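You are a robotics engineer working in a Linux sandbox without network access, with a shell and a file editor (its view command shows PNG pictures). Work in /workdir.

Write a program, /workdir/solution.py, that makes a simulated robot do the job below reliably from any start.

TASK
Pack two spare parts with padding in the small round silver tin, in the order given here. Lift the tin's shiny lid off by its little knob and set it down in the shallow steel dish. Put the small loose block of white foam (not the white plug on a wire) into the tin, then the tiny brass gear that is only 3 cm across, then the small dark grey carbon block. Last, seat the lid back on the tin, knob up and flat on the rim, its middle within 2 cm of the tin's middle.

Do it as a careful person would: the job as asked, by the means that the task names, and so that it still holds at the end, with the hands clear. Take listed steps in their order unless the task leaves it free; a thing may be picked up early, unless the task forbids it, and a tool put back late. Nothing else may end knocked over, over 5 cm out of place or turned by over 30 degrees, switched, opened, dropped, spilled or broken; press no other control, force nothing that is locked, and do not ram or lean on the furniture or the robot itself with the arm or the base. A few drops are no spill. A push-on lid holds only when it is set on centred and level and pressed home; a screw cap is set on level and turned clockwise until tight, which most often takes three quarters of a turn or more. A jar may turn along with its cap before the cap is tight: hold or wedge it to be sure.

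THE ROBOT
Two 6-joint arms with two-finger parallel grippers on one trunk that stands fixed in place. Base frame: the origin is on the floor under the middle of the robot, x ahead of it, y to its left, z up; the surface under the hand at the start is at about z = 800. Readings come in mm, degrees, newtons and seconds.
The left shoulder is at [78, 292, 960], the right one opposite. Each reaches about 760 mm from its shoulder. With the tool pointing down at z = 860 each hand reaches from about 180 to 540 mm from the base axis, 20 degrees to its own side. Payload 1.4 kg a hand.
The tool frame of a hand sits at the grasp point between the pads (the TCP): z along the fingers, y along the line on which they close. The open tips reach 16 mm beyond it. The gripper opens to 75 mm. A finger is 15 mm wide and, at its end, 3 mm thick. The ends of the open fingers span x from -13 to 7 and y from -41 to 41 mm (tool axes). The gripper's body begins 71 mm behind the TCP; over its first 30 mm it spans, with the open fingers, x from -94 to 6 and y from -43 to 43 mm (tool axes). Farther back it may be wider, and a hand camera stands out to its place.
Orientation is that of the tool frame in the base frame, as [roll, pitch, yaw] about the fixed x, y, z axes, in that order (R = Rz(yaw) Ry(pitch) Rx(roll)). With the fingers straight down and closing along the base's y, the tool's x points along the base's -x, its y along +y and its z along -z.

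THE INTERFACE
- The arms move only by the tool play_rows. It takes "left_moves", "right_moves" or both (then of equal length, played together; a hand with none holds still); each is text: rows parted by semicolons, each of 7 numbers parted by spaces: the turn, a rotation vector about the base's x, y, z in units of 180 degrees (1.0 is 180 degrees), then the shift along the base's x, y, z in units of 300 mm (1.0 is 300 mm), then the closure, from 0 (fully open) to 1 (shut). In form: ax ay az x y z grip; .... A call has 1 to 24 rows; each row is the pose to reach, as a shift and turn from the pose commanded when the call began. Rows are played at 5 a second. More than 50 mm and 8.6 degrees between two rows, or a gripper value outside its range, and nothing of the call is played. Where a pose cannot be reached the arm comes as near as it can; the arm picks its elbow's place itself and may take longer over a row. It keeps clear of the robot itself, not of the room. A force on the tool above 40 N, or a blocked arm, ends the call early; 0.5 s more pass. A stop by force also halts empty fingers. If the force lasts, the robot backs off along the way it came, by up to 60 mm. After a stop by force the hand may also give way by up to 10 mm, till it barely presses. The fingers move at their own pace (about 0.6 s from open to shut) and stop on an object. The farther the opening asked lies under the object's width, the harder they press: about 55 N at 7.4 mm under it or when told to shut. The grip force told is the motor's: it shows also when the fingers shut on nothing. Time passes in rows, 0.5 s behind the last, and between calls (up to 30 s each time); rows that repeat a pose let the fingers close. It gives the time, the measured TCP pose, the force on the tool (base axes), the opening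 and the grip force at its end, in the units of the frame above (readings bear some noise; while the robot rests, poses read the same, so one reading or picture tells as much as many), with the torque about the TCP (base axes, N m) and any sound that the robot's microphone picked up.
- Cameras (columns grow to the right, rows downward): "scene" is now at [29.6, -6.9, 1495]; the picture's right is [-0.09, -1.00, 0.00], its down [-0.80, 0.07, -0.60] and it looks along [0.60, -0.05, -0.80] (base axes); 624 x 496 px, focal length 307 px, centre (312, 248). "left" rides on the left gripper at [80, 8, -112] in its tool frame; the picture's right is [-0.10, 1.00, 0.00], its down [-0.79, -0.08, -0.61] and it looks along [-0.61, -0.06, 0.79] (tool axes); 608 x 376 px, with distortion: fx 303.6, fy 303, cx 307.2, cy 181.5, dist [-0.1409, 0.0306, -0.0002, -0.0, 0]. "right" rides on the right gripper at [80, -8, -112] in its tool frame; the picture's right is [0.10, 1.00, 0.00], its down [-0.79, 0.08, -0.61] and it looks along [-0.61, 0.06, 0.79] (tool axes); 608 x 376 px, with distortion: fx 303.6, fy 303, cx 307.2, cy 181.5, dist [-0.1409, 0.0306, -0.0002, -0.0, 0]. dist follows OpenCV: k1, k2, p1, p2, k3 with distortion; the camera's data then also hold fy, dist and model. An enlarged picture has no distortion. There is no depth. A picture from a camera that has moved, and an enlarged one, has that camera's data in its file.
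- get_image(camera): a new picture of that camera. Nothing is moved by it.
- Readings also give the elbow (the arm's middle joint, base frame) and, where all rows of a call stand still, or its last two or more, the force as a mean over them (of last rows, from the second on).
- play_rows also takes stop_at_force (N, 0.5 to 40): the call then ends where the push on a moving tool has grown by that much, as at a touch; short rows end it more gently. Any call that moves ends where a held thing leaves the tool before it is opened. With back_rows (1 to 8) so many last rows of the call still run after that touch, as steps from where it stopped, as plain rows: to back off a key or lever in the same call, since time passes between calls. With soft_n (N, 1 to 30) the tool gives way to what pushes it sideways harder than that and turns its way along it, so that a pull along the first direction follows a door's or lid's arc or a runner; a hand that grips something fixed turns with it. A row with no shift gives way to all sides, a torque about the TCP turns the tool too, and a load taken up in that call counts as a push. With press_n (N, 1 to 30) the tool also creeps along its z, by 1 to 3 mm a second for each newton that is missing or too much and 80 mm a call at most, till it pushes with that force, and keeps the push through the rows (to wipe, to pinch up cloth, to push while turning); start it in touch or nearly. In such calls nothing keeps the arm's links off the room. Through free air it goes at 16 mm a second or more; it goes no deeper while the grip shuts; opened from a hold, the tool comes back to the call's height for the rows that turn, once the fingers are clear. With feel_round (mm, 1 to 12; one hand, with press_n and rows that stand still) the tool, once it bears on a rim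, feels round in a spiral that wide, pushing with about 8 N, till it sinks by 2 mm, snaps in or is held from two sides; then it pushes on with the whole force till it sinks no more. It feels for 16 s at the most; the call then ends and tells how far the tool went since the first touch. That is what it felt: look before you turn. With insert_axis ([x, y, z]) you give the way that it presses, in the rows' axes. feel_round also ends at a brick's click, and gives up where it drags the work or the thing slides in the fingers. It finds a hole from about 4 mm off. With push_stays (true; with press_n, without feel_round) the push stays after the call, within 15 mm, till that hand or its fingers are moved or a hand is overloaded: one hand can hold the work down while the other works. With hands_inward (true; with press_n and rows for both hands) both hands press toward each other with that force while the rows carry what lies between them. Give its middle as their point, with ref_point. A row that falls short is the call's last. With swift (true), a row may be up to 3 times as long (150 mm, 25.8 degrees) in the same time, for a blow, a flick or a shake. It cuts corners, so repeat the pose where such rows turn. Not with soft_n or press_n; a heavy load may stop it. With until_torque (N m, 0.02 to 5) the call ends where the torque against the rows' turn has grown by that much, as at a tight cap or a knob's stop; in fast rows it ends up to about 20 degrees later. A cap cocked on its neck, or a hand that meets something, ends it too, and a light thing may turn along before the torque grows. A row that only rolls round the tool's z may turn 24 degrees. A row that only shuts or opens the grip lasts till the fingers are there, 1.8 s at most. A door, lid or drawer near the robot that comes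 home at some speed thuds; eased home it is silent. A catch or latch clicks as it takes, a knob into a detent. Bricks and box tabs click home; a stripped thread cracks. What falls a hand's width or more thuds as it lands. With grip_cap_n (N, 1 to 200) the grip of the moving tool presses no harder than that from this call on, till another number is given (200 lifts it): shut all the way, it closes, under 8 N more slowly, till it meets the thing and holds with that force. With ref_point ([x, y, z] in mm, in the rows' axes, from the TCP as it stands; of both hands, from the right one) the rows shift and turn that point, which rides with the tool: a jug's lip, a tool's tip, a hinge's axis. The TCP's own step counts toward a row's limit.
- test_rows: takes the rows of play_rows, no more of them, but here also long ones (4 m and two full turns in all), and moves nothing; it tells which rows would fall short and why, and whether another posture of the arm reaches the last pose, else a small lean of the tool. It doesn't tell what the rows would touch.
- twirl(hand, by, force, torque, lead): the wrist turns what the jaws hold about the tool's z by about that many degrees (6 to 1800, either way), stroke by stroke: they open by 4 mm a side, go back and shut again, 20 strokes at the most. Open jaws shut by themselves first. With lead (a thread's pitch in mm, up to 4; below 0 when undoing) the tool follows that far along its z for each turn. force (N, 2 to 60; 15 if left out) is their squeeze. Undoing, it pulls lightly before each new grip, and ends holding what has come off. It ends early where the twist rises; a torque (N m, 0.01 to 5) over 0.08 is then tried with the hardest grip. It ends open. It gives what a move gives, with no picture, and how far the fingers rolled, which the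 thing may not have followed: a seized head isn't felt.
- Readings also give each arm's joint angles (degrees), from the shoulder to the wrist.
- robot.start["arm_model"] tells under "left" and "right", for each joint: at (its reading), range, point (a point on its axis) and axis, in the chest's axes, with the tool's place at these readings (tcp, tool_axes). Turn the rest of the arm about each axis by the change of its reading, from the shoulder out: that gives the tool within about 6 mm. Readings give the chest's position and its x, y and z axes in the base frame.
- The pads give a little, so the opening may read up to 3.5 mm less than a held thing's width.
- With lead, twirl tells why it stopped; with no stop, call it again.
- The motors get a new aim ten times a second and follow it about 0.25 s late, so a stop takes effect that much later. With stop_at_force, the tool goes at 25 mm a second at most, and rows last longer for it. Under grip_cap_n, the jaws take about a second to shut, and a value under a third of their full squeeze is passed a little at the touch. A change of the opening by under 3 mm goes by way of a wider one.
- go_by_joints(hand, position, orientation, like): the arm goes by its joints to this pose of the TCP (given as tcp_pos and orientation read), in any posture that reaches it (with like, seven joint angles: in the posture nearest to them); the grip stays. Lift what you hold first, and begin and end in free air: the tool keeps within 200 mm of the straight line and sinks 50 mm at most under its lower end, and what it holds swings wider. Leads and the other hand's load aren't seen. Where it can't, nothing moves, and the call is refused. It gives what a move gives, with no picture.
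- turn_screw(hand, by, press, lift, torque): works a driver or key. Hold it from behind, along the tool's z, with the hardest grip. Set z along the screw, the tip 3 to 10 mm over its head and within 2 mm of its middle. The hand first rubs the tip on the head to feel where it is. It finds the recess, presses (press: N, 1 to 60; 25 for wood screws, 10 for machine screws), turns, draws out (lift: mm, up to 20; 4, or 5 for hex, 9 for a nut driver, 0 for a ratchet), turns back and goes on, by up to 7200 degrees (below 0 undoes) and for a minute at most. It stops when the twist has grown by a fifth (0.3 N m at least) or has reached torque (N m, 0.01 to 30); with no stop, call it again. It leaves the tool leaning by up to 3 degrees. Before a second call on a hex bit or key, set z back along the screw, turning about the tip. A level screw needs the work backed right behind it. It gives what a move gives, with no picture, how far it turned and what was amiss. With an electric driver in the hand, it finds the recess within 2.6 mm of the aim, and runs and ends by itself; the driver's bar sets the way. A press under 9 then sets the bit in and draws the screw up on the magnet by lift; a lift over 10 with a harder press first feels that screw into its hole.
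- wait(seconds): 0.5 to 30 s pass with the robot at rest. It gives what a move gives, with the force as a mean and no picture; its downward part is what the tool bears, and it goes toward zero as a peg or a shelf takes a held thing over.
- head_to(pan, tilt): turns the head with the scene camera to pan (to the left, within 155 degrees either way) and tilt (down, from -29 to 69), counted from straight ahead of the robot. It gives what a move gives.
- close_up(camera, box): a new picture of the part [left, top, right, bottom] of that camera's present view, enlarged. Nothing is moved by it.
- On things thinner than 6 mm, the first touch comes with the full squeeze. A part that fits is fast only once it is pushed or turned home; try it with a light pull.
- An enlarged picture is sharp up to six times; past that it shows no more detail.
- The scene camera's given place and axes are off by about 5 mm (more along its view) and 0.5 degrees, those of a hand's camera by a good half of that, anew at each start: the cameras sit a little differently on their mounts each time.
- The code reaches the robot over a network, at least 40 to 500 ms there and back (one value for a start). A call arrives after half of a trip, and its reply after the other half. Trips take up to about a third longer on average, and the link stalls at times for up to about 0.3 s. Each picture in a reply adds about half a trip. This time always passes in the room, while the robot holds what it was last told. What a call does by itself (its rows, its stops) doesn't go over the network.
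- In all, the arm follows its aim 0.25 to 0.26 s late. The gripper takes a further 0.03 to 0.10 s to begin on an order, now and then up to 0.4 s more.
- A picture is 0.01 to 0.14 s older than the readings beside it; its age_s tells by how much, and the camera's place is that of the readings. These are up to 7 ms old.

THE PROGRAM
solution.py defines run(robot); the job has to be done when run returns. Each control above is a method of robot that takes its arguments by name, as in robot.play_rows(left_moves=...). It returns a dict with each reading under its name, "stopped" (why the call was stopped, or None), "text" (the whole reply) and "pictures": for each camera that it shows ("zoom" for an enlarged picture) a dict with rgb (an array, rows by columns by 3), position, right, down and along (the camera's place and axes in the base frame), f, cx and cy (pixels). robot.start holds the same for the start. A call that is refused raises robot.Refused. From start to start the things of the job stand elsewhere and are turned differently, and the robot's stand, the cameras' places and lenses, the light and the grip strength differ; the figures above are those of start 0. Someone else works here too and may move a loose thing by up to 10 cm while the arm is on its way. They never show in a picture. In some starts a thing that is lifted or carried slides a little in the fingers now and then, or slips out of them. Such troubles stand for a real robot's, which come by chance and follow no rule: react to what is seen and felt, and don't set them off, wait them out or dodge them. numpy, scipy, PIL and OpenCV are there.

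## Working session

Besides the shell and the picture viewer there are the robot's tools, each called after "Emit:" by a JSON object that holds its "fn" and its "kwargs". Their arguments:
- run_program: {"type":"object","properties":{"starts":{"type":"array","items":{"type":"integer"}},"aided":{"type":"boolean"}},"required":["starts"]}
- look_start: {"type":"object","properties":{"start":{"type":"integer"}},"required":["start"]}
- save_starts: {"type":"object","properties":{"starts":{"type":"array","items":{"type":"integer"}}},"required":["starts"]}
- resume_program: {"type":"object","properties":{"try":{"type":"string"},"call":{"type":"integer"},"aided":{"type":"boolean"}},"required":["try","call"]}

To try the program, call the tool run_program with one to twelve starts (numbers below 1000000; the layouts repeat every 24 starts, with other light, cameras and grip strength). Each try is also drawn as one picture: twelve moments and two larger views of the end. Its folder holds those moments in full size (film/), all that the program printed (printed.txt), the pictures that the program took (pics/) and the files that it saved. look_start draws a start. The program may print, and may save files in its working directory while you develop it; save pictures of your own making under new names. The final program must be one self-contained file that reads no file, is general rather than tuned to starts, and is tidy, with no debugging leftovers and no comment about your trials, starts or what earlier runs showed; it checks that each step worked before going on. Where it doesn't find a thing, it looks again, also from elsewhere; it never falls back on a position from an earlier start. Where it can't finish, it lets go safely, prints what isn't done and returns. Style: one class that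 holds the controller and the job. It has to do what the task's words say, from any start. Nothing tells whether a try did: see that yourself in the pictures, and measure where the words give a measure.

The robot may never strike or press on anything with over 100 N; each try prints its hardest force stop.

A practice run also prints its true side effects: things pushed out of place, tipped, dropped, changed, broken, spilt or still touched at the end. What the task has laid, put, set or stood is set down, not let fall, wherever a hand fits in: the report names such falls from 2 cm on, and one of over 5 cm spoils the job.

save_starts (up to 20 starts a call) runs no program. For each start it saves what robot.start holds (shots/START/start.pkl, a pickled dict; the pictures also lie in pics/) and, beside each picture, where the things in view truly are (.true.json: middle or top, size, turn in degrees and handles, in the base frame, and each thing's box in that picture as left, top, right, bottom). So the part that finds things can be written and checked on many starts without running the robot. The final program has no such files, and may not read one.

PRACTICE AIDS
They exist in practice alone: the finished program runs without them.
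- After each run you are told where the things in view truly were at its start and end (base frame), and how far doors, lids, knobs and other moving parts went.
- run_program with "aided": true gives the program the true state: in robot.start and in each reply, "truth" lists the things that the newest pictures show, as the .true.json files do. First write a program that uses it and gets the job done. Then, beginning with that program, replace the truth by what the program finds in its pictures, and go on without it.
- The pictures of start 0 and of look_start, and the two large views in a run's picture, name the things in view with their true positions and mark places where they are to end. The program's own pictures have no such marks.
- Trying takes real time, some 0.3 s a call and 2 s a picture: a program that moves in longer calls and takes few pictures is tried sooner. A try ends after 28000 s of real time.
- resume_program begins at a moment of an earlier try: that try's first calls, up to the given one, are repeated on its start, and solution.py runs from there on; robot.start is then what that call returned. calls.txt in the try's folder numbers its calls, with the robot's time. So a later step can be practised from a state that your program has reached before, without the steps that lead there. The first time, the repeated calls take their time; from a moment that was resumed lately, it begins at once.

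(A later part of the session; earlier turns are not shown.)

```bash
cd /workdir && ls && wc -l core.py && cat core.py
```

```text
core.py
kin.py
lib0.py
lib1.py
mont.py
pics
reg.py
reg2.py
runs
shots
solution.py
start0
stats.py
t1.py
t2.py
t3.py
t4.py
t5.py
v
448 core.py
"""Packs a foam block, a brass gear and a carbon block into the round tin and shuts it."""
from types import SimpleNamespace as Record

import cv2
import numpy as np
from scipy.optimize import least_squares
from scipy.spatial.transform import Rotation

BENCH = 800.0
AREA = np.array([[210.0, -330.0], [750.0, 390.0]])
UP = np.array([0.0, 0.0, 1.0])
SIDES = {"left": 1, "right": -1}

FULL_OPENING = 75.0
GRIP_POINT = np.array([-1.0, 0.0, 10.0])
UPRIGHT_PITCH = 22.0
JOINTS = [0, 1, 3, 4, 5, 6]
JOINT_MARGIN = np.array([3.0, 3.0, 18.0, 3.0, 3.0, 3.0])
FRICTION_LAG = np.array([0.3, 0.8, 0.7, 0.35, 0.1, 0.55])

TIN = Record(name="tin", radius=33.0, height=40.0, floor=2.0)
DISH = Record(name="dish", radius=73.0, height=42.0, floor=3.0)
LID = Record(name="lid", radius=33.5, edge=2.0, knob=18.0, width=18.0, height=27.0)
FOAM = Record(name="foam block", length=32.0, width=15.0, height=17.0, round=False, tips=4.0, tone=(-4.0, 1.0, 0.0))
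GEAR = Record(name="brass gear", length=28.0, width=28.0, height=12.0, round=True, tips=1.5, tone=(0.0, 0.0, 1.5))
CARBON = Record(name="carbon block", length=22.0, width=14.0, height=9.0, round=False, tips=1.2, tone=(-5.0, -1.2, 0.0))


class Setback(Exception):
    """A step did not work out as it should."""


def turn(*degrees):
    return Rotation.from_rotvec(degrees, degrees=True).as_matrix()


def turn_of(matrix):
    return Rotation.from_matrix(matrix).as_rotvec(degrees=True)


def attitude(heading, pitch, lean=0.0):
    return turn(0, 0, heading) @ turn(lean, 0, 0) @ turn(0, -pitch, 0) @ np.diag([-1.0, 1.0, -1.0])


def toward(heading):
    return turn(0, 0, heading)[:, 0]


def bearing(vector):
    return np.degrees(np.arctan2(vector[1], vector[0]))


def wrap(angle, period=360.0):
    return (angle + period / 2) % period - period / 2


def apart(a, b):
    return np.linalg.norm(np.asarray(a)[..., :2] - np.asarray(b)[..., :2], axis=-1)


def level(point, z):
    return np.array([point[0], point[1], z])


def circle(radius, count=48):
    angles = np.linspace(0, 2 * np.pi, count, endpoint=False)
    return radius * np.c_[np.cos(angles), np.sin(angles), np.zeros(count)]


def lattice(*axes):
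    return np.stack(np.meshgrid(*axes, indexing="ij"), axis=-1).astype(float)


def span(half, step):
    return np.arange(-round(half / step), round(half / step) + 1) * step


def blur(image, sigma):
    return cv2.GaussianBlur(np.asarray(image, np.float32), (0, 0), sigma)


def disc(radius):
    return cv2.getStructuringElement(cv2.MORPH_ELLIPSE, (2 * int(radius) + 1,) * 2)


def project(view, points):
    local = (points - view.place) @ view.axes
    flat = local[..., :2] / np.maximum(local[..., 2:], 1e-3)
    r2 = np.minimum((flat ** 2).sum(-1, keepdims=True), 3.0)
    return view.centre + view.focal * flat * (1 + view.bend[0] * r2 + view.bend[1] * r2 ** 2)


def sample(image, pixels):
    pixels = pixels.astype(np.float32)
    return cv2.remap(image, pixels[..., 0], pixels[..., 1], cv2.INTER_LINEAR)


def onto_plane(eye, rays, z):
    return eye + rays * (z - eye[2]) / rays[..., 2:]


def finger_thickness(depth):
    return 2.2 + 0.16 * depth + 0.21 * np.maximum(depth - 30, 0)


def finger_outline(opening):
    outlines = []
    for side in (-1, 1):
        outer = [(6, opening / 2 + finger_thickness(d), 16 - d) for d in np.linspace(28, 2, 12)]
        end = [(5, opening / 2 + 1.1, 16)] + [(x, opening / 2, 16) for x in (2, -1.5, -5)]
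        back = [(-5 - 0.95 * d, opening / 2, 16 - d) for d in np.linspace(2, 22, 8)]
        outlines.append(np.array(outer + end + back) * [1, side, 1])
    return np.array(outlines)


def hand_points(opening):
    fingers = [(x, side * (opening / 2 + share * finger_thickness(d)), 16 - d)
               for d in range(0, 88, 6) for x in np.linspace(6, -5 - 0.95 * d, 2 + d // 10)
               for side in (-1, 1) for share in (0, 1)]
    body = lattice(np.linspace(-94, 6, 6), np.linspace(-45, 45, 5), [-71, -101]).reshape(-1, 3)
    camera = lattice([35, 62, 80, 98], [-24, 0, 24], [-96, -128]).reshape(-1, 3)
    wrist = np.concatenate([circle(36, 8) + [-44, 0, z] for z in (-130, -170, -210)])
    return np.concatenate([fingers, body, camera, wrist])


class Packer:
    def __init__(self, robot):
        self.robot = robot
        self.readings = dict(robot.start)
        self.arms = {name: self.make_arm(name) for name in SIDES}
        self.cast = {name: self.colour_cast(picture["rgb"]) for name, picture in robot.start["pictures"].items()}
        self.grid = lattice(np.arange(*AREA[:, 0]), np.arange(*AREA[:, 1]), [BENCH])[:, :, 0]
        self.scene = self.pattern = self.clutter = None
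        self.seen = {}

    # ------------------------------------------------------------------ kinematics

    def make_arm(self, name):
        model = self.robot.start["arm_model"][name]
        chest = np.array(self.readings["chest position"])
        chest_axes = np.array(self.readings["chest axes"]).T
        axes = np.array(model["axis"])[JOINTS] @ chest_axes.T
        arm = Record(name=name, zero=np.array(model["at"])[JOINTS], limits=np.array(model["range"])[JOINTS].T,
                     axes=axes / np.linalg.norm(axes, axis=1, keepdims=True),
                     points=np.array(model["point"])[JOINTS] @ chest_axes.T + chest,
                     tcp=chest_axes @ model["tcp"] + chest, tool=chest_axes @ np.array(model["tool_axes"]).T,
                     lag=np.array([-FRICTION_LAG, FRICTION_LAG]), shift=np.zeros(3), twist=np.eye(3),
                     mount=None, closure=0.0, load=None, parked=False)
        arm.aim = self.read_pose(arm)
        return arm

    @staticmethod
    def forward(arm, joints):
        rotation, origin, axes, points = np.eye(3), np.zeros(3), [], []
        steps = Rotation.from_rotvec(arm.axes * (joints - arm.zero)[:, None], degrees=True).as_matrix()
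        for axis, point, step in zip(arm.axes, arm.points, steps):
            axes.append(rotation @ axis)
            points.append(rotation @ point + origin)
            origin = origin + rotation @ (point - step @ point)
            rotation = rotation @ step
        tcp = rotation @ arm.tcp + origin
        return tcp, rotation @ arm.tool, np.r_[np.radians(np.cross(axes, tcp - np.array(points))).T, np.array(axes).T]

    def inverse(self, arm, position, rotation, guess, margin=JOINT_MARGIN):
        weights = np.array([1, 1, 1, 0.3, 0.3, 0.3])

        def miss(joints):
            tcp, tool, _ = self.forward(arm, joints)
            return weights * np.r_[tcp - position, turn_of(tool @ rotation.T)]

        low, high = arm.limits[0] + margin, arm.limits[1] - margin
        fit = least_squares(miss, np.clip(guess, low + 0.01, high - 0.01), bounds=(low, high), max_nfev=40, xtol=1e-5,
                            jac=lambda joints: weights[:, None] * self.forward(arm, joints)[2])
        return fit.x, np.linalg.norm(fit.fun / weights)

    def read_pose(self, arm):
        angles = self.readings[arm.name + "_orientation"]
        return np.array(self.readings[arm.name + "_tcp_pos"]), Rotation.from_euler("xyz", angles, True).as_matrix()

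    def read_joints(self, arm):
        return self.inverse(arm, *self.read_pose(arm), np.array(self.readings[arm.name + "_joint angles"])[JOINTS], -5)[0]

    def pose(self, arm):
        position, rotation = self.read_pose(arm)
        rotation = rotation @ arm.twist
        return position + arm.shift + rotation @ GRIP_POINT, rotation

    def joints_for(self, arm, point, rotation, margin=JOINT_MARGIN):
        radial = bearing(point - arm.points[0])
        roll = wrap(bearing(-rotation[:, 0]) - radial)
        guess = [-SIDES[arm.name] * radial, 35, 80, 45, 90, SIDES[arm.name] * roll]
        return self.inverse(arm, point - rotation @ GRIP_POINT - arm.shift, rotation @ arm.twist.T, guess, margin)

    # ------------------------------------------------------------------ motion

    def call(self, control, **arguments):
        reply = getattr(self.robot, control)(**arguments)
        self.readings.update(reply)
        return reply

    def play(self, arm, poses, **options):
        for first in range(0, len(poses), 24):
            batch = poses[first:first + 24]
            rows = [np.r_[turn_of(rotation @ arm.aim[1].T) / 180, (position - arm.aim[0]) / 300, arm.closure]
                    for position, rotation in batch]
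            text = "; ".join(" ".join(f"{value:.5f}" for value in row) for row in rows)
            reply = self.call("play_rows", **{arm.name + "_moves": text}, **options)
            arm.aim = batch[-1]
            if reply["stopped"] or "out of reach" in reply["text"]:
                arm.aim = self.read_pose(arm)
            if reply["stopped"]:
                raise Setback(f"the {arm.name} arm was stopped: {reply['stopped']}")

    def move(self, arm, point, rotation=None, pace=22.0, touching=False):
        rotation = self.pose(arm)[1] if rotation is None else rotation
        start, end = self.read_joints(arm), self.joints_for(arm, point, rotation)[0]
        (origin, before, _), (goal, after, _) = self.forward(arm, start), self.forward(arm, end)
        count = 1 + int(max(np.linalg.norm(goal - origin) / pace, np.linalg.norm(turn_of(after @ before.T)) / 5,
                            np.abs(end - start).max() / 7))
        poses, previous, last = [], start, arm.aim
        for share in np.arange(1, count + 1) / count:
            blend = start + share * (end - start)
            joints = self.inverse(arm, origin + share * (goal - origin), self.forward(arm, blend)[1], blend)[0]
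            way = np.clip((joints - previous) / 0.12, -1, 1)
            order = joints + arm.lag.mean(0) + way * (arm.lag[1] - arm.lag[0]) / 2
            position, tool, _ = self.forward(arm, np.clip(order, arm.limits[0] + 1, arm.limits[1] - 1))
            swing = turn_of(tool @ last[1].T)
            parts = 1 + int(max(np.linalg.norm(position - last[0]) / 45, np.linalg.norm(swing) / 8))
            poses += [(last[0] + (position - last[0]) * k / parts, turn(*swing * k / parts) @ last[1])
                      for k in range(1, parts + 1)]
            previous, last = joints, (position, tool)
        arm.parked = False
        self.play(arm, poses + poses[-1:])
        if not touching:
            short = end - self.read_joints(arm)
            arm.lag += 0.5 * np.clip(short, -0.6, 0.6) * [way == -1, way == 1]
            arm.lag = np.clip(arm.lag, -FRICTION_LAG - 1.0, FRICTION_LAG + 1.0)

    def settle(self, arm, point, rotation, tolerance=1.8, pace=12.0):
        for _ in range(4):
            self.move(arm, point, rotation, pace)
            if np.linalg.norm(self.pose(arm)[0] - point) < tolerance:
                return

    def opening(self, arm):
        return self.readings[arm.name + "_opening"]

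    def set_opening(self, arm, opening, **options):
        arm.closure = float(np.clip(1 - opening / FULL_OPENING, 0, 1))
        self.play(arm, [arm.aim] * (6 if opening == 0 else 2), **options)

    def rise(self, arm, z):
        point, rotation = self.pose(arm)
        if point[2] < z - 3:
            self.move(arm, level(point, z), rotation)

    def park(self, arm):
        if not arm.parked:
            self.rise(arm, BENCH + 90)
            self.rise(arm, BENCH + 185)
            self.move(arm, np.array([280.0, 340 * SIDES[arm.name], BENCH + 235]), attitude(0, 15), pace=35)
            arm.parked = True

    def travel(self, arm, point, rotation):
        for other in self.arms.values():
            if other is not arm:
                self.park(other)
        if self.pose(arm)[0][2] > BENCH + 150:
            self.move(arm, level(point, BENCH + 175), rotation, pace=35)
        else:
            self.rise(arm, BENCH + 90)
            self.move(arm, level(point, max(point[2], BENCH + 90)), rotation)
        self.move(arm, point, rotation)

    # ------------------------------------------------------------------ pictures

    @staticmethod
    def colour_cast(rgb):
        logs = np.log(blur(rgb, 2) + 6).reshape(-1, 3)
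        tint = logs - logs.mean(1, keepdims=True)
        grey = (np.abs(tint[:, 1]) < 0.06) & (np.abs(tint[:, 0] - tint[:, 2]) < 0.22) & (logs.mean(1) > 3.3)
        return np.median(tint[grey & (logs.max(1) < 5.5)], axis=0)

    def make_view(self, picture, camera):
        logs = np.log(picture["rgb"].astype(np.float32) + 6) - self.cast[camera]
        red, green, blue = cv2.split(blur(logs, 0.8))
        axes = Rotation.from_matrix(np.c_[picture["right"], picture["down"], picture["along"]]).as_matrix()
        bend = picture.get("dist")
        return Record(place=np.array(picture["position"], float), axes=axes, logs=logs,
                      focal=np.array([picture["f"], picture.get("fy", picture["f"])]),
                      centre=np.array([picture["cx"], picture["cy"]]) - 0.5, bend=(0, 0) if bend is None else bend,
                      tones=cv2.merge([green - (red + blue) / 2, (red + green + blue) / 3, red - blue]),
                      bench=(green - (red + blue) / 2 > 0.06) & (green > red + 0.03) & (green > blue))

    def survey(self):
        for arm in self.arms.values():
            self.park(arm)
        self.call("head_to", pan=3, tilt=58)
        whole = self.call("get_image", camera="scene")["pictures"]["scene"]
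        rows, columns = whole["rgb"].shape[:2]
        size = np.array([1, rows / columns]) * min(0.55 * whole["f"], columns / 2)
        picture = dict(whole, f=whole["f"] * columns / size[0], cx=columns, cy=rows,
                       rgb=np.zeros((2 * rows, 2 * columns, 3), np.uint8))
        for corner in lattice([-1, 0], [-1, 0]).reshape(-1, 2):
            low = np.maximum(np.floor([whole["cx"], whole["cy"]] + corner * size - 2), 0)
            high = np.minimum(np.ceil(low + size + 4), [columns, rows])
            tile = self.call("close_up", camera="scene", box=[int(v) for v in (*low, *high)])["pictures"]["zoom"]
            scale = picture["f"] / tile["f"]
            warp = np.c_[scale * np.eye(2), np.array([columns, rows]) - 0.5 - scale * (np.array([tile["cx"], tile["cy"]]) - 0.5)]
            cv2.warpAffine(tile["rgb"], warp, (2 * columns, 2 * rows), picture["rgb"], borderMode=cv2.BORDER_TRANSPARENT)
        self.scene = self.make_view(picture, "scene")
        self.pattern = self.bench_pattern(self.scene)
        return self.scene

    def bench_pattern(self, view):
        pixels = project(view, self.grid)
        inner = cv2.erode(view.bench.astype(np.float32), disc(2), borderValue=0)
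        mask = (sample(inner, pixels) > 0.99).astype(np.float32)
        light = sample(view.logs.mean(2), pixels) * mask

        def local_mean(image, sigma):
            return blur(image, sigma) / np.maximum(blur(mask, sigma), 1e-3)

        detail = (local_mean(light, 1) - local_mean(light, 5)) * mask
        return detail / (np.sqrt(local_mean(detail ** 2, 5)) + 0.004), mask

    def match_bench(self, view, radius, half=16):
        detail, mask = self.bench_pattern(view)
        usable = (cv2.blur(mask, (2 * half,) * 2) > 0.7) & (cv2.blur(self.pattern[1], (2 * half,) * 2) > 0.6)
        usable &= apart(self.grid, view.place) < 2.6 * (view.place[2] - BENCH)
        reach, pairs = half + radius, []
        for i, j in 10 * np.argwhere(usable[reach:-reach:10, reach:-reach:10]) + reach:
            scores = cv2.matchTemplate(self.pattern[0][i - reach:i + reach + 1, j - reach:j + reach + 1],
                                       detail[i - half:i + half + 1, j - half:j + half + 1], cv2.TM_CCOEFF_NORMED)
            a, b = np.unravel_index(scores.argmax(), scores.shape)
            if scores[a, b] > 0.4 and 0 < min(a, b) and max(a, b) < 2 * radius:
                fine = [(u - w) / (2 * (u - 2 * v + w) - 1e-6) for u, v, w in (scores[a - 1:a + 2, b], scores[a, b - 1:b + 2])]
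                pairs.append((self.grid[i, j], self.grid[i, j] + [a + fine[0] - radius, b + fine[1] - radius, 0]))
        return np.array(pairs).reshape(-1, 2, 3)

    def register(self, view, pivot):
        place, axes = view.place, view.axes

        def camera(change):
            return pivot + change[:3] + turn(*change[3:]) @ (place - pivot), turn(*change[3:]) @ axes

        def slips(change):
            eye, frame = camera(change)
            return (onto_plane(eye, rays @ frame.T, BENCH) - pairs[:, 1])[:, :2]

        change, agreeing = np.zeros(6), 0
        for radius, scale in ((24, 4.0), (7, 1.5), (4, 0.8)):
            pairs = self.match_bench(view, radius)
            rays = (pairs[:, 0] - view.place) @ view.axes
            for tolerance in (3 * scale, scale):
                change = least_squares(lambda c: np.r_[slips(c).ravel(), c[:3] / 5, c[3:] / 2], change,
                                       loss="cauchy", f_scale=tolerance).x
            view.place, view.axes = camera(change)
            agreeing = (np.linalg.norm(slips(change), axis=1) < 1.3).sum()
        view.quality = (int(agreeing), len(pairs))
        if agreeing < max(20, 0.6 * len(pairs)) or np.abs(change / [16, 16, 12, 6, 6, 10]).max() > 1:
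            view.place, view.axes = place, axes
            return None
        return change[:3], turn(*change[3:])

    def look(self, arm):
        view = self.make_view(self.call("get_image", camera=arm.name)["pictures"][arm.name], arm.name)
        position, read = self.read_pose(arm)
        point, rotation = self.pose(arm)
        eye, frame = read.T @ (view.place - position), read.T @ view.axes
        if arm.mount is None:
            arm.mount = self.find_fingers(arm, view)
        view.place, view.axes = point + rotation @ (eye - arm.mount - GRIP_POINT), rotation @ frame
        change = self.register(view, point - rotation @ GRIP_POINT)
        view.registered = change is not None
        if view.registered:
            arm.shift, arm.twist = arm.shift + change[0], read.T @ change[1] @ rotation
        return view

    @staticmethod
    def edge_strength(view, outlines, shifts, gap=1.0):
        colours = blur(np.log(np.exp(view.logs) + 19), 0.7 * gap)
        pixels = project(view, outlines + shifts[:, None, None])
        normals = np.gradient(pixels, axis=2)[..., ::-1] * [1, -1]
        normals *= gap / np.maximum(np.linalg.norm(normals, axis=-1, keepdims=True), 1e-6)
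        inner, outer = (sample(colours, (pixels + s * normals).reshape(len(shifts), -1, 2)) for s in (-1, 1))
        return np.sqrt(np.linalg.norm(inner - outer, axis=-1) + 0.02)

    def find_fingers(self, arm, view):
        position, rotation = self.read_pose(arm)
        outlines = finger_outline(self.opening(arm)) @ rotation.T + position
        best = np.zeros(3)
        for across, along in ((span(10, 0.7), span(9, 3)), (span(1, 0.15), span(3, 0.4))):
            shifts = best + lattice(across, across, along).reshape(-1, 3) @ view.axes.T
            best = shifts[self.edge_strength(view, outlines, shifts).mean(1).argmax()]
        return rotation.T @ best

    # ------------------------------------------------------------------ finding things

    def fit_ring(self, view, radius, near, reach):
        best = near
        for offsets in (span(reach, 0.7), span(0.8, 0.2)):
            centres = best + lattice(offsets, offsets, [0]).reshape(-1, 3)
            strength = self.edge_strength(view, circle(radius, 72)[None], centres).mean(1)
            best = centres[strength.argmax()]
        return best, strength.max() - np.median(self.edge_strength(view, circle(radius + 4, 72)[None], best[None]))

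    def find_round(self, view, radius, z):
        tones = sample(view.tones, project(view, self.grid + [0, 0, z - BENCH]))
        silver = ((np.abs(tones[..., 0]) < 0.09) & (np.abs(tones[..., 2]) < 0.2) & (tones[..., 1] > 3)).astype(np.float32)
        distance = np.linalg.norm(lattice(*[span(radius + 10, 1)] * 2), axis=-1)
        inside, around = distance < radius - 1, (distance > radius + 2) & (distance < radius + 10)
        scores = cv2.filter2D(silver, -1, inside / inside.sum() - around / around.sum())
        best = np.unravel_index(scores.argmax(), scores.shape)
        return self.fit_ring(view, radius, level(self.grid[best], z), 4)[0], scores[best]

    def fit_part(self, view, part, near, reach, headings=None):
        z = BENCH + part.height / 2
        headings = [0.0] if part.round else np.arange(0, 180, 6.0) if headings is None else headings
        offsets, window = span(reach + 32, 0.5), lattice(*[span(32, 0.5)] * 2)
        tones = sample(view.tones, project(view, level(near, z) + lattice(offsets, offsets, [0])[:, :, 0]))
        likeness = np.clip((tones - np.median(tones, axis=(0, 1))) @ part.tone, 0, 1).astype(np.float32)
        if part.round:
            corners = np.concatenate([circle(part.width / 2, 24) + UP * s * part.height / 2 for s in (-1, 1)])
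        else:
            corners = lattice(*[(-0.5, 0.5)] * 3).reshape(-1, 3) * [part.length, part.width, part.height]
        best = None
        for heading in headings:
            shadow = onto_plane(view.place, level(near, z) + corners @ turn(0, 0, heading).T - view.place, z)
            hull = cv2.convexHull(np.round(((shadow - near)[:, 1::-1] + 32) * 2 * 16).astype(np.int32))
            inside = cv2.fillConvexPoly(np.zeros(window.shape[:2], np.uint8), hull, 1, shift=4)
            around = cv2.dilate(inside, disc(8)) - inside
            kernel = (inside / inside.sum() - around / around.sum()).astype(np.float32)
            scores = cv2.matchTemplate(likeness, kernel, cv2.TM_CCORR)
            i, j = np.unravel_index(scores.argmax(), scores.shape)
            if best is None or scores[i, j] > best.score:
                patch = tones[i:i + len(inside), j:j + len(inside)]
                best = Record(score=scores[i, j], heading=heading, at=level(near, z) + [i / 2 - reach, j / 2 - reach, 0],
                              tone=np.median(patch[inside > 0], axis=0), surround=patch[around > 0])
        return best

    def find_part(self, view, part):
        pixels = project(view, self.grid + UP * part.height / 2)
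        things = (sample(view.bench.astype(np.float32), pixels) < 0.5).astype(np.uint8)
        _, _, stats, middles = cv2.connectedComponentsWithStats(cv2.morphologyEx(things, cv2.MORPH_OPEN, disc(3)))
        fits = [self.fit_part(view, part, level(AREA[0] + middle[::-1], BENCH), 6)
                for area, middle in zip(stats[:, cv2.CC_STAT_AREA], middles) if 200 < area < 1500]
        return sorted(fits, key=lambda fit: -fit.score)
```

```bash
cd /workdir && cat t5.py && cat lib1.py && cat solution.py | head -150 && cat mont.py
```

```text
import pickle,sys,numpy as np,cv2
from core import *
np.set_printoptions(suppress=True,linewidth=200,precision=2)
class Fake:
    def __init__(s,st): s.start=st
for d in sys.argv[1:]:
    st,log=pickle.load(open(d+'/log.pkl','rb')); P=Packer(Fake(st)); T={t['name']:t for t in st['truth']}
    for t,r in log: T.update({t['name']:t for t in r['truth'] if t['name'] not in T})
    tiles=[r['pictures']['zoom'] for t,r in log if t=='tile']
    pic=dict(tiles[0],f=1150,cx=624,cy=496,rgb=np.zeros((992,1248,3),np.uint8))
    for tile in tiles:
        sc=1150/tile['f']; w=np.c_[sc*np.eye(2),np.array([624,496])-.5-sc*(np.array([tile['cx'],tile['cy']])-.5)]
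        cv2.warpAffine(tile['rgb'],w,(1248,992),pic['rgb'],borderMode=cv2.BORDER_TRANSPARENT)
    v=P.make_view(pic,'scene'); P.pattern=P.bench_pattern(v)
    print(d,P.cast)
    lid=P.find_round(v,LID.radius,842); dish=P.find_round(v,DISH.radius,842)
    print('lid',lid[0]-T['plug']['centre'],lid[1],'dish',dish[0]-T['steel parts dish']['centre'],dish[1])
    F={}
    for part,n in ((FOAM,'foam piece'),(GEAR,'brass pinion'),(CARBON,'carbon brush')):
        fs=P.find_part(v,part); F[n]=(part,fs[0])
        print(n,fs[0].at-T[n]['centre'],fs[0].heading,T[n].get('yaw'),[(round(float(f.score),2),(f.tone-np.median(f.surround,0)).round(2).tolist()) for f in fs[:1]],[round(float(f.score),2) for f in fs[1:]])
    for t,r in log:
        for c,p in r['pictures'].items():
            if c in('left','right'):
                P.robot.get_image=lambda camera:r
                a=P.arms[c]; w=P.look(a)
                o=''
                if t in F: f=P.fit_part(w,F[t][0],F[t][1].at,10); o=(f.at-F[t][1].at,f.heading,round(float(f.score),2))
                if t=='plug': f=P.fit_ring(w,LID.radius,lid[0],8); o=(f[0]-lid[0],f[1])
                print('  ',c[0],t[:5],w.quality,a.mount,a.shift,turn_of(a.twist),o)
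import numpy as np, pickle, cv2
from scipy.spatial.transform import Rotation as Rot
DOWN=np.diag([-1.,1,-1])
def rv(v): return Rot.from_rotvec(v,degrees=True).as_matrix()
def vr(R): return Rot.from_matrix(R).as_rotvec(degrees=True)
SH={'left':np.array([60,300.]),'right':np.array([60,-300.])}
def ori(h,p,tilt,roll=0):
    d=np.array(p[:2])-SH[h]; az=np.degrees(np.arctan2(d[1],d[0]))
    return rv([0,0,az])@rv([0,-tilt,0])@rv([0,0,roll])@DOWN
class B:
    def __init__(s,robot):
        s.r=robot; s.last=robot.start; s.log=[]; s.g={'left':0.,'right':0.}
        s.cmd={h:s.pose(h) for h in s.g}
    def rec(s,tag,rep):
        s.last={**s.last,**rep}; s.log.append((tag,dict(s.last,pictures=rep.get('pictures',{})))); return rep
    def pose(s,h):
        return np.array(s.last[h+'_tcp_pos'],float), Rot.from_euler('xyz',s.last[h+'_orientation'],degrees=True).as_matrix()
    def go(s,h,p,R=None,g=None,step=40,hold=0,tag='',**k):
        p0,R0=s.cmd[h]; R=R0 if R is None else R; p=np.array(p,float)
        d=p-p0; w=vr(R@R0.T)
        if g is not None: s.g[h]=g
        n=int(max(1,np.ceil(np.linalg.norm(d)/step),np.ceil(np.linalg.norm(w)/8)))
        rows=[np.r_[w/180*i/n,d/300*i/n,s.g[h]] for i in range(1,n+1)]
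        rows+= [rows[-1]]*hold
        rep=s.r.play_rows(**{h+'_moves':';'.join(' '.join(f'{x:.5f}' for x in r) for r in rows)},**k)
        s.rec(tag or 'go',rep)
        a,b=s.pose(h); s.cmd[h]=(p,R)
        extra=[l for l in rep['text'].split('\n') if not l.startswith(('time','left_','right_','chest','head'))]
        print(tag,h,'p',p.round(1),'err',(a-p).round(1),vr(b@R.T).round(1),'F',rep[h+'_wrist_force'],rep[h+'_opening'],rep[h+'_finger_force'],'t',rep['time'],rep['stopped'],extra)
        if rep['stopped'] or 'out of reach' in rep['text']: s.cmd[h]=(a,b)
        return rep
    def rel(s,h,d,**k): return s.go(h,s.cmd[h][0]+d,**k)
    def img(s,c,tag=''): return s.rec(tag or 'img',s.r.get_image(camera=c))
    def zoom(s,c,box,tag=''): return s.rec(tag or 'zoom',s.r.close_up(camera=c,box=[int(b) for b in box]))
    def save(s): pickle.dump((s.r.start,s.log),open('log.pkl','wb'))
def proj(p,X):
    d=np.array(X,float)-p['position']; z=d@p['along']
    x,y=d@p['right']/z,d@p['down']/z
    if 'dist' in p:
        r2=x*x+y*y; k=1+p['dist'][0]*r2+p['dist'][1]*r2*r2; x*=k;y*=k
    return np.array([p['cx']+p['f']*x,p['cy']+p.get('fy',p['f'])*y])
import numpy as np, pickle, cv2
from scipy.spatial.transform import Rotation as Rot
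DOWN=np.diag([-1.,1,-1])
def rv(v): return Rot.from_rotvec(v,degrees=True).as_matrix()
def vr(R): return Rot.from_matrix(R).as_rotvec(degrees=True)
SH={'left':np.array([60,300.]),'right':np.array([60,-300.])}
def ori(h,p,tilt,roll=0):
    d=np.array(p[:2])-SH[h]; az=np.degrees(np.arctan2(d[1],d[0]))
    return rv([0,0,az])@rv([0,-tilt,0])@rv([0,0,roll])@DOWN
class B:
    def __init__(s,robot):
        s.r=robot; s.last=robot.start; s.log=[]; s.g={'left':0.,'right':0.}
        s.cmd={h:s.pose(h) for h in s.g}
    def rec(s,tag,rep):
        s.last={**s.last,**rep}; s.log.append((tag,dict(s.last,pictures=rep.get('pictures',{})))); return rep
    def pose(s,h):
        return np.array(s.last[h+'_tcp_pos'],float), Rot.from_euler('xyz',s.last[h+'_orientation'],degrees=True).as_matrix()
    def go(s,h,p,R=None,g=None,step=40,hold=0,tag='',**k):
        p0,R0=s.cmd[h]; R=R0 if R is None else R; p=np.array(p,float)
        d=p-p0; w=vr(R@R0.T)
        if g is not None: s.g[h]=g
        n=int(max(1,np.ceil(np.linalg.norm(d)/step),np.ceil(np.linalg.norm(w)/8)))
        rows=[np.r_[w/180*i/n,d/300*i/n,s.g[h]] for i in range(1,n+1)]
        rows+= [rows[-1]]*hold
        rep=s.r.play_rows(**{h+'_moves':';'.join(' '.join(f'{x:.5f}' for x in r) for r in rows)},**k)
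        s.rec(tag or 'go',rep)
        a,b=s.pose(h); s.cmd[h]=(p,R)
        extra=[l for l in rep['text'].split('\n') if not l.startswith(('time','left_','right_','chest','head'))]
        print(tag,h,'p',p.round(1),'err',(a-p).round(1),vr(b@R.T).round(1),'F',rep[h+'_wrist_force'],rep[h+'_opening'],rep[h+'_finger_force'],'t',rep['time'],rep['stopped'],extra)
        if rep['stopped'] or 'out of reach' in rep['text']: s.cmd[h]=(a,b)
        return rep
    def rel(s,h,d,**k): return s.go(h,s.cmd[h][0]+d,**k)
    def img(s,c,tag=''): return s.rec(tag or 'img',s.r.get_image(camera=c))
    def zoom(s,c,box,tag=''): return s.rec(tag or 'zoom',s.r.close_up(camera=c,box=[int(b) for b in box]))
    def save(s): pickle.dump((s.r.start,s.log),open('log.pkl','wb'))
def proj(p,X):
    d=np.array(X,float)-p['position']; z=d@p['along']
    x,y=d@p['right']/z,d@p['down']/z
    if 'dist' in p:
        r2=x*x+y*y; k=1+p['dist'][0]*r2+p['dist'][1]*r2*r2; x*=k;y*=k
    return np.array([p['cx']+p['f']*x,p['cy']+p.get('fy',p['f'])*y])
def tilt_for(h,p,roll=0):
    r=np.linalg.norm(np.array(p[:2])-SH[h])
    return max(15,(r+25+0.35*(p[2]-860)-469)/4.4)
def run(robot):
    b=B(robot)
    T={t['name']:t for t in robot.start['truth']}
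    for h,sg in (('left',1),('right',-1)):
        p,R=b.pose(h)
        if p[2]<1000:
            b.go(h,p+[0,0,40]); b.go(h,[p[0],p[1],1000],rv([0,-20,0])@R)
        p=[290,sg*440,1040]; b.go(h,p,ori(h,p,15))
    b.rec('head',robot.head_to(pan=0,tilt=57))
    r=b.img('scene'); sc=r['pictures']['scene']; T.update({t['name']:t for t in r['truth']})
    for x in (340,560):
        for y in (200,-130):
            u=proj(sc,[x,y,800]); w=sc['f']*0.27
            b.zoom('scene',[u[0]-w,u[1]-w*0.795,u[0]+w,u[1]+w*0.795],'tile')
    for h,ns in (('right',['foam piece','plug','steel parts dish']),('left',['brass pinion','carbon brush','plug'])):
        for n in ns:
            c=np.array(T[n]['centre']); 
            top=np.r_[c[:2],940]; R=ori(h,c,tilt_for(h,top)); b.go(h,top,R)
            for z in ((900,) if n in('plug','steel parts dish') else (875,835)):
                b.go(h,np.r_[c[:2],z],R); b.img(h,n)
                b.zoom(h,[154,0,454,186],n)
            b.go(h,top,R)
        sg=1 if h=='left' else -1
        b.go(h,[380,sg*150,1020],ori(h,[380,sg*150],20))
        p=[290,sg*440,1040]; b.go(h,p,ori(h,p,15))
    if abs(sc['f']-306.8)<0.1:
        p=np.array([380,60,1020.]); v=p-sc['position']; v[1]=0; v/=np.linalg.norm(v); z=np.array([0,-1.,0])
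        b.go('left',[380,200,1030],ori('left',[380,200],40))
        b.go('left',[420,100,1020],ori('left',[420,100],85))
        R=np.c_[v,np.cross(z,v),z]
        for g,RR in ((0,R),(1,R),(1,R@rv([0,0,45])),(1,R@rv([0,0,90]))):
            b.go('left',p,RR,g=g,hold=2)
            u=proj(sc,b.pose('left')[0]-b.pose('left')[1][:,2]*25); b.zoom('scene',[u[0]-52,u[1]-41,u[0]+52,u[1]+41],'finger')
    b.save()
import sys, cv2, numpy as np
def mont(ims, cols, out, scale=1.0):
    ims=[cv2.resize(i,None,fx=scale,fy=scale,interpolation=cv2.INTER_CUBIC if scale>1 else cv2.INTER_AREA) if scale!=1 else i for i in ims]
    h=max(i.shape[0] for i in ims); w=max(i.shape[1] for i in ims)
    rows=(len(ims)+cols-1)//cols
    M=np.zeros((rows*h,cols*w,3),np.uint8)
    for k,i in enumerate(ims):
        M[(k//cols)*h:(k//cols)*h+i.shape[0],(k%cols)*w:(k%cols)*w+i.shape[1]]=i
    cv2.imwrite(out,M)
if __name__=='__main__':
    out=sys.argv[1]; cols=int(sys.argv[2]); sc=float(sys.argv[3])
    ims=[]
    for f in sys.argv[4:]:
        i=cv2.imread(f); cv2.putText(i,f[-28:],(2,12),0,0.45,(0,255,255),1); ims.append(i)
    mont(ims,cols,out,sc)
```

View /workdir/start0/pics/000_scene.png

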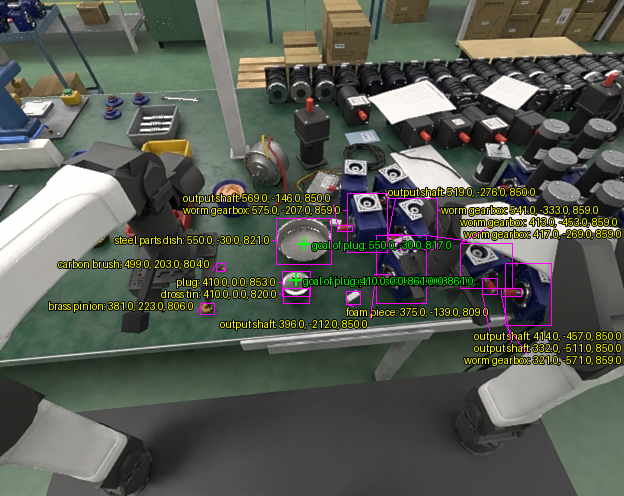

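```bash
cd /workdir && ls runs runs/005_start0 runs/005_start0/pics v | head -120; python3 t5.py runs/005_start0 runs/005_start5
```

```text
runs:
003_start0
004_start0
005_start0
005_start13
005_start5
005_start8

runs/005_start0:
calls.txt
film
film.png
log.pkl
pics
printed.txt
solution.py

runs/005_start0/pics:
000_left.json
000_left.png
000_right.json
000_right.png
000_scene.json
000_scene.png
007_scene.json
007_scene.png
008_zoom.json
008_zoom.png
009_zoom.json
009_zoom.png
010_zoom.json
010_zoom.png
011_zoom.json
011_zoom.png
014_right.json
014_right.png
015_zoom.json
015_zoom.png
018_right.json
018_right.png
019_zoom.json
019_zoom.png
023_right.json
023_right.png
024_zoom.json
024_zoom.png
029_right.json
029_right.png
030_zoom.json
030_zoom.png
038_left.json
038_left.png
039_zoom.json
039_zoom.png
041_left.json
041_left.png
042_zoom.json
042_zoom.png
047_left.json
047_left.png
048_zoom.json
048_zoom.png
050_left.json
050_left.png
051_zoom.json
051_zoom.png
056_left.json
056_left.png
057_zoom.json
057_zoom.png
066_zoom.json
066_zoom.png
068_zoom.json
068_zoom.png
070_zoom.json
070_zoom.png
073_zoom.json
073_zoom.png

v:
a.png
b.png
runs/005_start0 {'scene': array([ 0.01,  0.  , -0.01], dtype=float32), 'right': array([-0.02,  0.  ,  0.01], dtype=float32), 'left': array([-0.04,  0.  ,  0.03], dtype=float32)}
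lid [  2.5  -2.3 -11. ] 1.0 dish [-2.6 -1.1 21. ] 0.95883834
foam piece [ 3.27 -1.17 -0.5 ] 120.0 None [(0.87, [-0.20999999344348907, 1.2200000286102295, 0.14000000059604645])] [0.33, 0.2, 0.16, 0.06, 0.03]
brass pinion [ 1.41 -4.32  0.  ] 0.0 38.0 [(0.83, [0.03999999910593033, 0.2199999988079071, 1.0499999523162842])] [0.27, 0.13, 0.12, 0.01, 0.0]
carbon brush [3.48 2.4  0.5 ] 60.0 -120.0 [(0.67, [-0.1599999964237213, -0.15000000596046448, 0.10000000149011612])] [0.43, 0.26, 0.06, 0.0]
   r foam  (403, 439) [-2.2   1.63 -0.31] [3.25 1.44 2.79] [ 2.11 -1.67 -5.02] (array([0. , 0.5, 0. ]), np.float64(120.0), 0.77)
   r foam  (235, 264) [-2.2   1.63 -0.31] [3.53 1.04 3.19] [ 2.11 -1.59 -4.98] (array([-0.5,  0. ,  0. ]), np.float64(120.0), 0.59)
   r plug (430, 507) [-2.2   1.63 -0.31] [1.99 1.88 0.31] [ 2.32 -1.48 -5.07] (array([-0.2,  0.9,  0. ]), np.float32(0.59601474))
   r steel (221, 256) [-2.2   1.63 -0.31] [-2.18  3.17  1.95] [ 1.85 -1.36 -5.3 ] 
   l brass (429, 499) [ 0.08 -1.1   2.25] [-0.8  -0.65 -1.07] [-0.44  1.07 -1.44] (array([0., 0., 0.]), 0.0, 0.83)
   l brass (265, 313) [ 0.08 -1.1   2.25] [-0.75 -0.83 -0.87] [-0.47  1.1  -1.43] (array([-0.5,  0. ,  0. ]), 0.0, 0.84)
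   l carbo (367, 436) [ 0.08 -1.1   2.25] [-2.3  -2.65 -1.22] [-0.35  1.06 -1.14] (array([0.5, 0.5, 0. ]), np.float64(60.0), 0.64)
   l carbo (279, 326) [ 0.08 -1.1   2.25] [-2.1  -2.27 -0.92] [-0.31  1.15 -1.15] (array([0.5, 0. , 0. ]), np.float64(54.0), 0.64)
   l plug (307, 415) [ 0.08 -1.1   2.25] [ 0.98  4.37 -3.59] [-0.84  1.33 -1.25] (array([-0.2, -0.5,  0. ]), np.float32(0.67686677))
runs/005_start5 {'scene': array([-0.01,  0.01,  0.  ], dtype=float32), 'right': array([ 0.01, -0.  , -0.01], dtype=float32), 'left': array([-0., -0., -0.], dtype=float32)}
lid [ -0.3  -2.2 -11. ] 1.0 dish [-5.6 -2.8 21. ] 0.96363634
foam piece [-1.07 -1.63 -0.5 ] 120.0 None [(0.85, [-0.20999999344348907, 1.1799999475479126, 0.14000000059604645])] [0.31, 0.24, 0.2, 0.04]
brass pinion [-0.08 -2.89  0.  ] 0.0 -92.0 [(0.82, [0.0, 0.25999999046325684, 1.0800000429153442])] [0.13, 0.1, 0.0]
carbon brush [ -7.07 -10.49   0.5 ] 60.0 61.0 [(0.69, [-0.18000000715255737, -0.07999999821186066, 0.10000000149011612])] [0.27, 0.14, 0.0]
   r foam  (458, 498) [-0.43  0.19  0.66] [-4.67 -3.04 -0.71] [-0.64  0.65  1.95] (array([0., 1., 0.]), np.float64(120.0), 0.85)
   r foam  (254, 276) [-0.43  0.19  0.66] [-5.09 -2.9  -0.4 ] [-0.65  0.61  1.93] (array([-0.5,  0.5,  0. ]), np.float64(120.0), 0.76)
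   r plug (608, 671) [-0.43  0.19  0.66] [-4.38 -5.71 -2.91] [-0.58  0.93  1.9 ] (array([-0.2,  0.9,  0. ]), np.float32(0.5556372))
   r steel (113, 129) [-0.43  0.19  0.66] [-6.15 -4.12 -4.24] [-0.56  1.11  1.54] 
   l brass (475, 508) [-5.57  0.31  2.31] [-0.65 -1.51 -0.58] [1.68 0.49 5.83] (array([ 0. , -0.5,  0. ]), 0.0, 0.84)
   l brass (284, 328) [-5.57  0.31  2.31] [-0.41 -2.09 -0.45] [1.73 0.5  6.01] (array([0., 0., 0.]), 0.0, 0.82)
   l carbo (139, 161) [-5.57  0.31  2.31] [-2.02  1.18 -3.91] [1.94 0.86 5.96] (array([0. , 0.5, 0. ]), np.float64(66.0), 0.72)
   l carbo (125, 146) [-5.57  0.31  2.31] [-2.45  0.17 -3.2 ] [1.64 0.78 5.98] (array([0. , 0.5, 0. ]), np.float64(54.0), 0.72)
   l plug (332, 405) [-5.57  0.31  2.31] [ 0.06  3.16 -4.48] [1.4  0.9  6.05] (array([-0.3, -0.5,  0. ]), np.float32(0.6668949))
```

```bash
cd /workdir/runs/005_start0/pics && python3 /workdir/mont.py /workdir/v/a.png 2 1 014_right.png 018_right.png 023_right.png 029_right.png 041_left.png 050_left.png && cat 000_scene.json | head -50
```

```text
{"position": [29.6, -6.9, 1495.0], "right": [-0.0916, -0.9958, 0.0], "down": [-0.7982, 0.0734, -0.5979], "along": [0.5954, -0.0547, -0.8016], "f": 306.8, "cx": 312.0, "cy": 248.0, "age_s": 0.043}
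```

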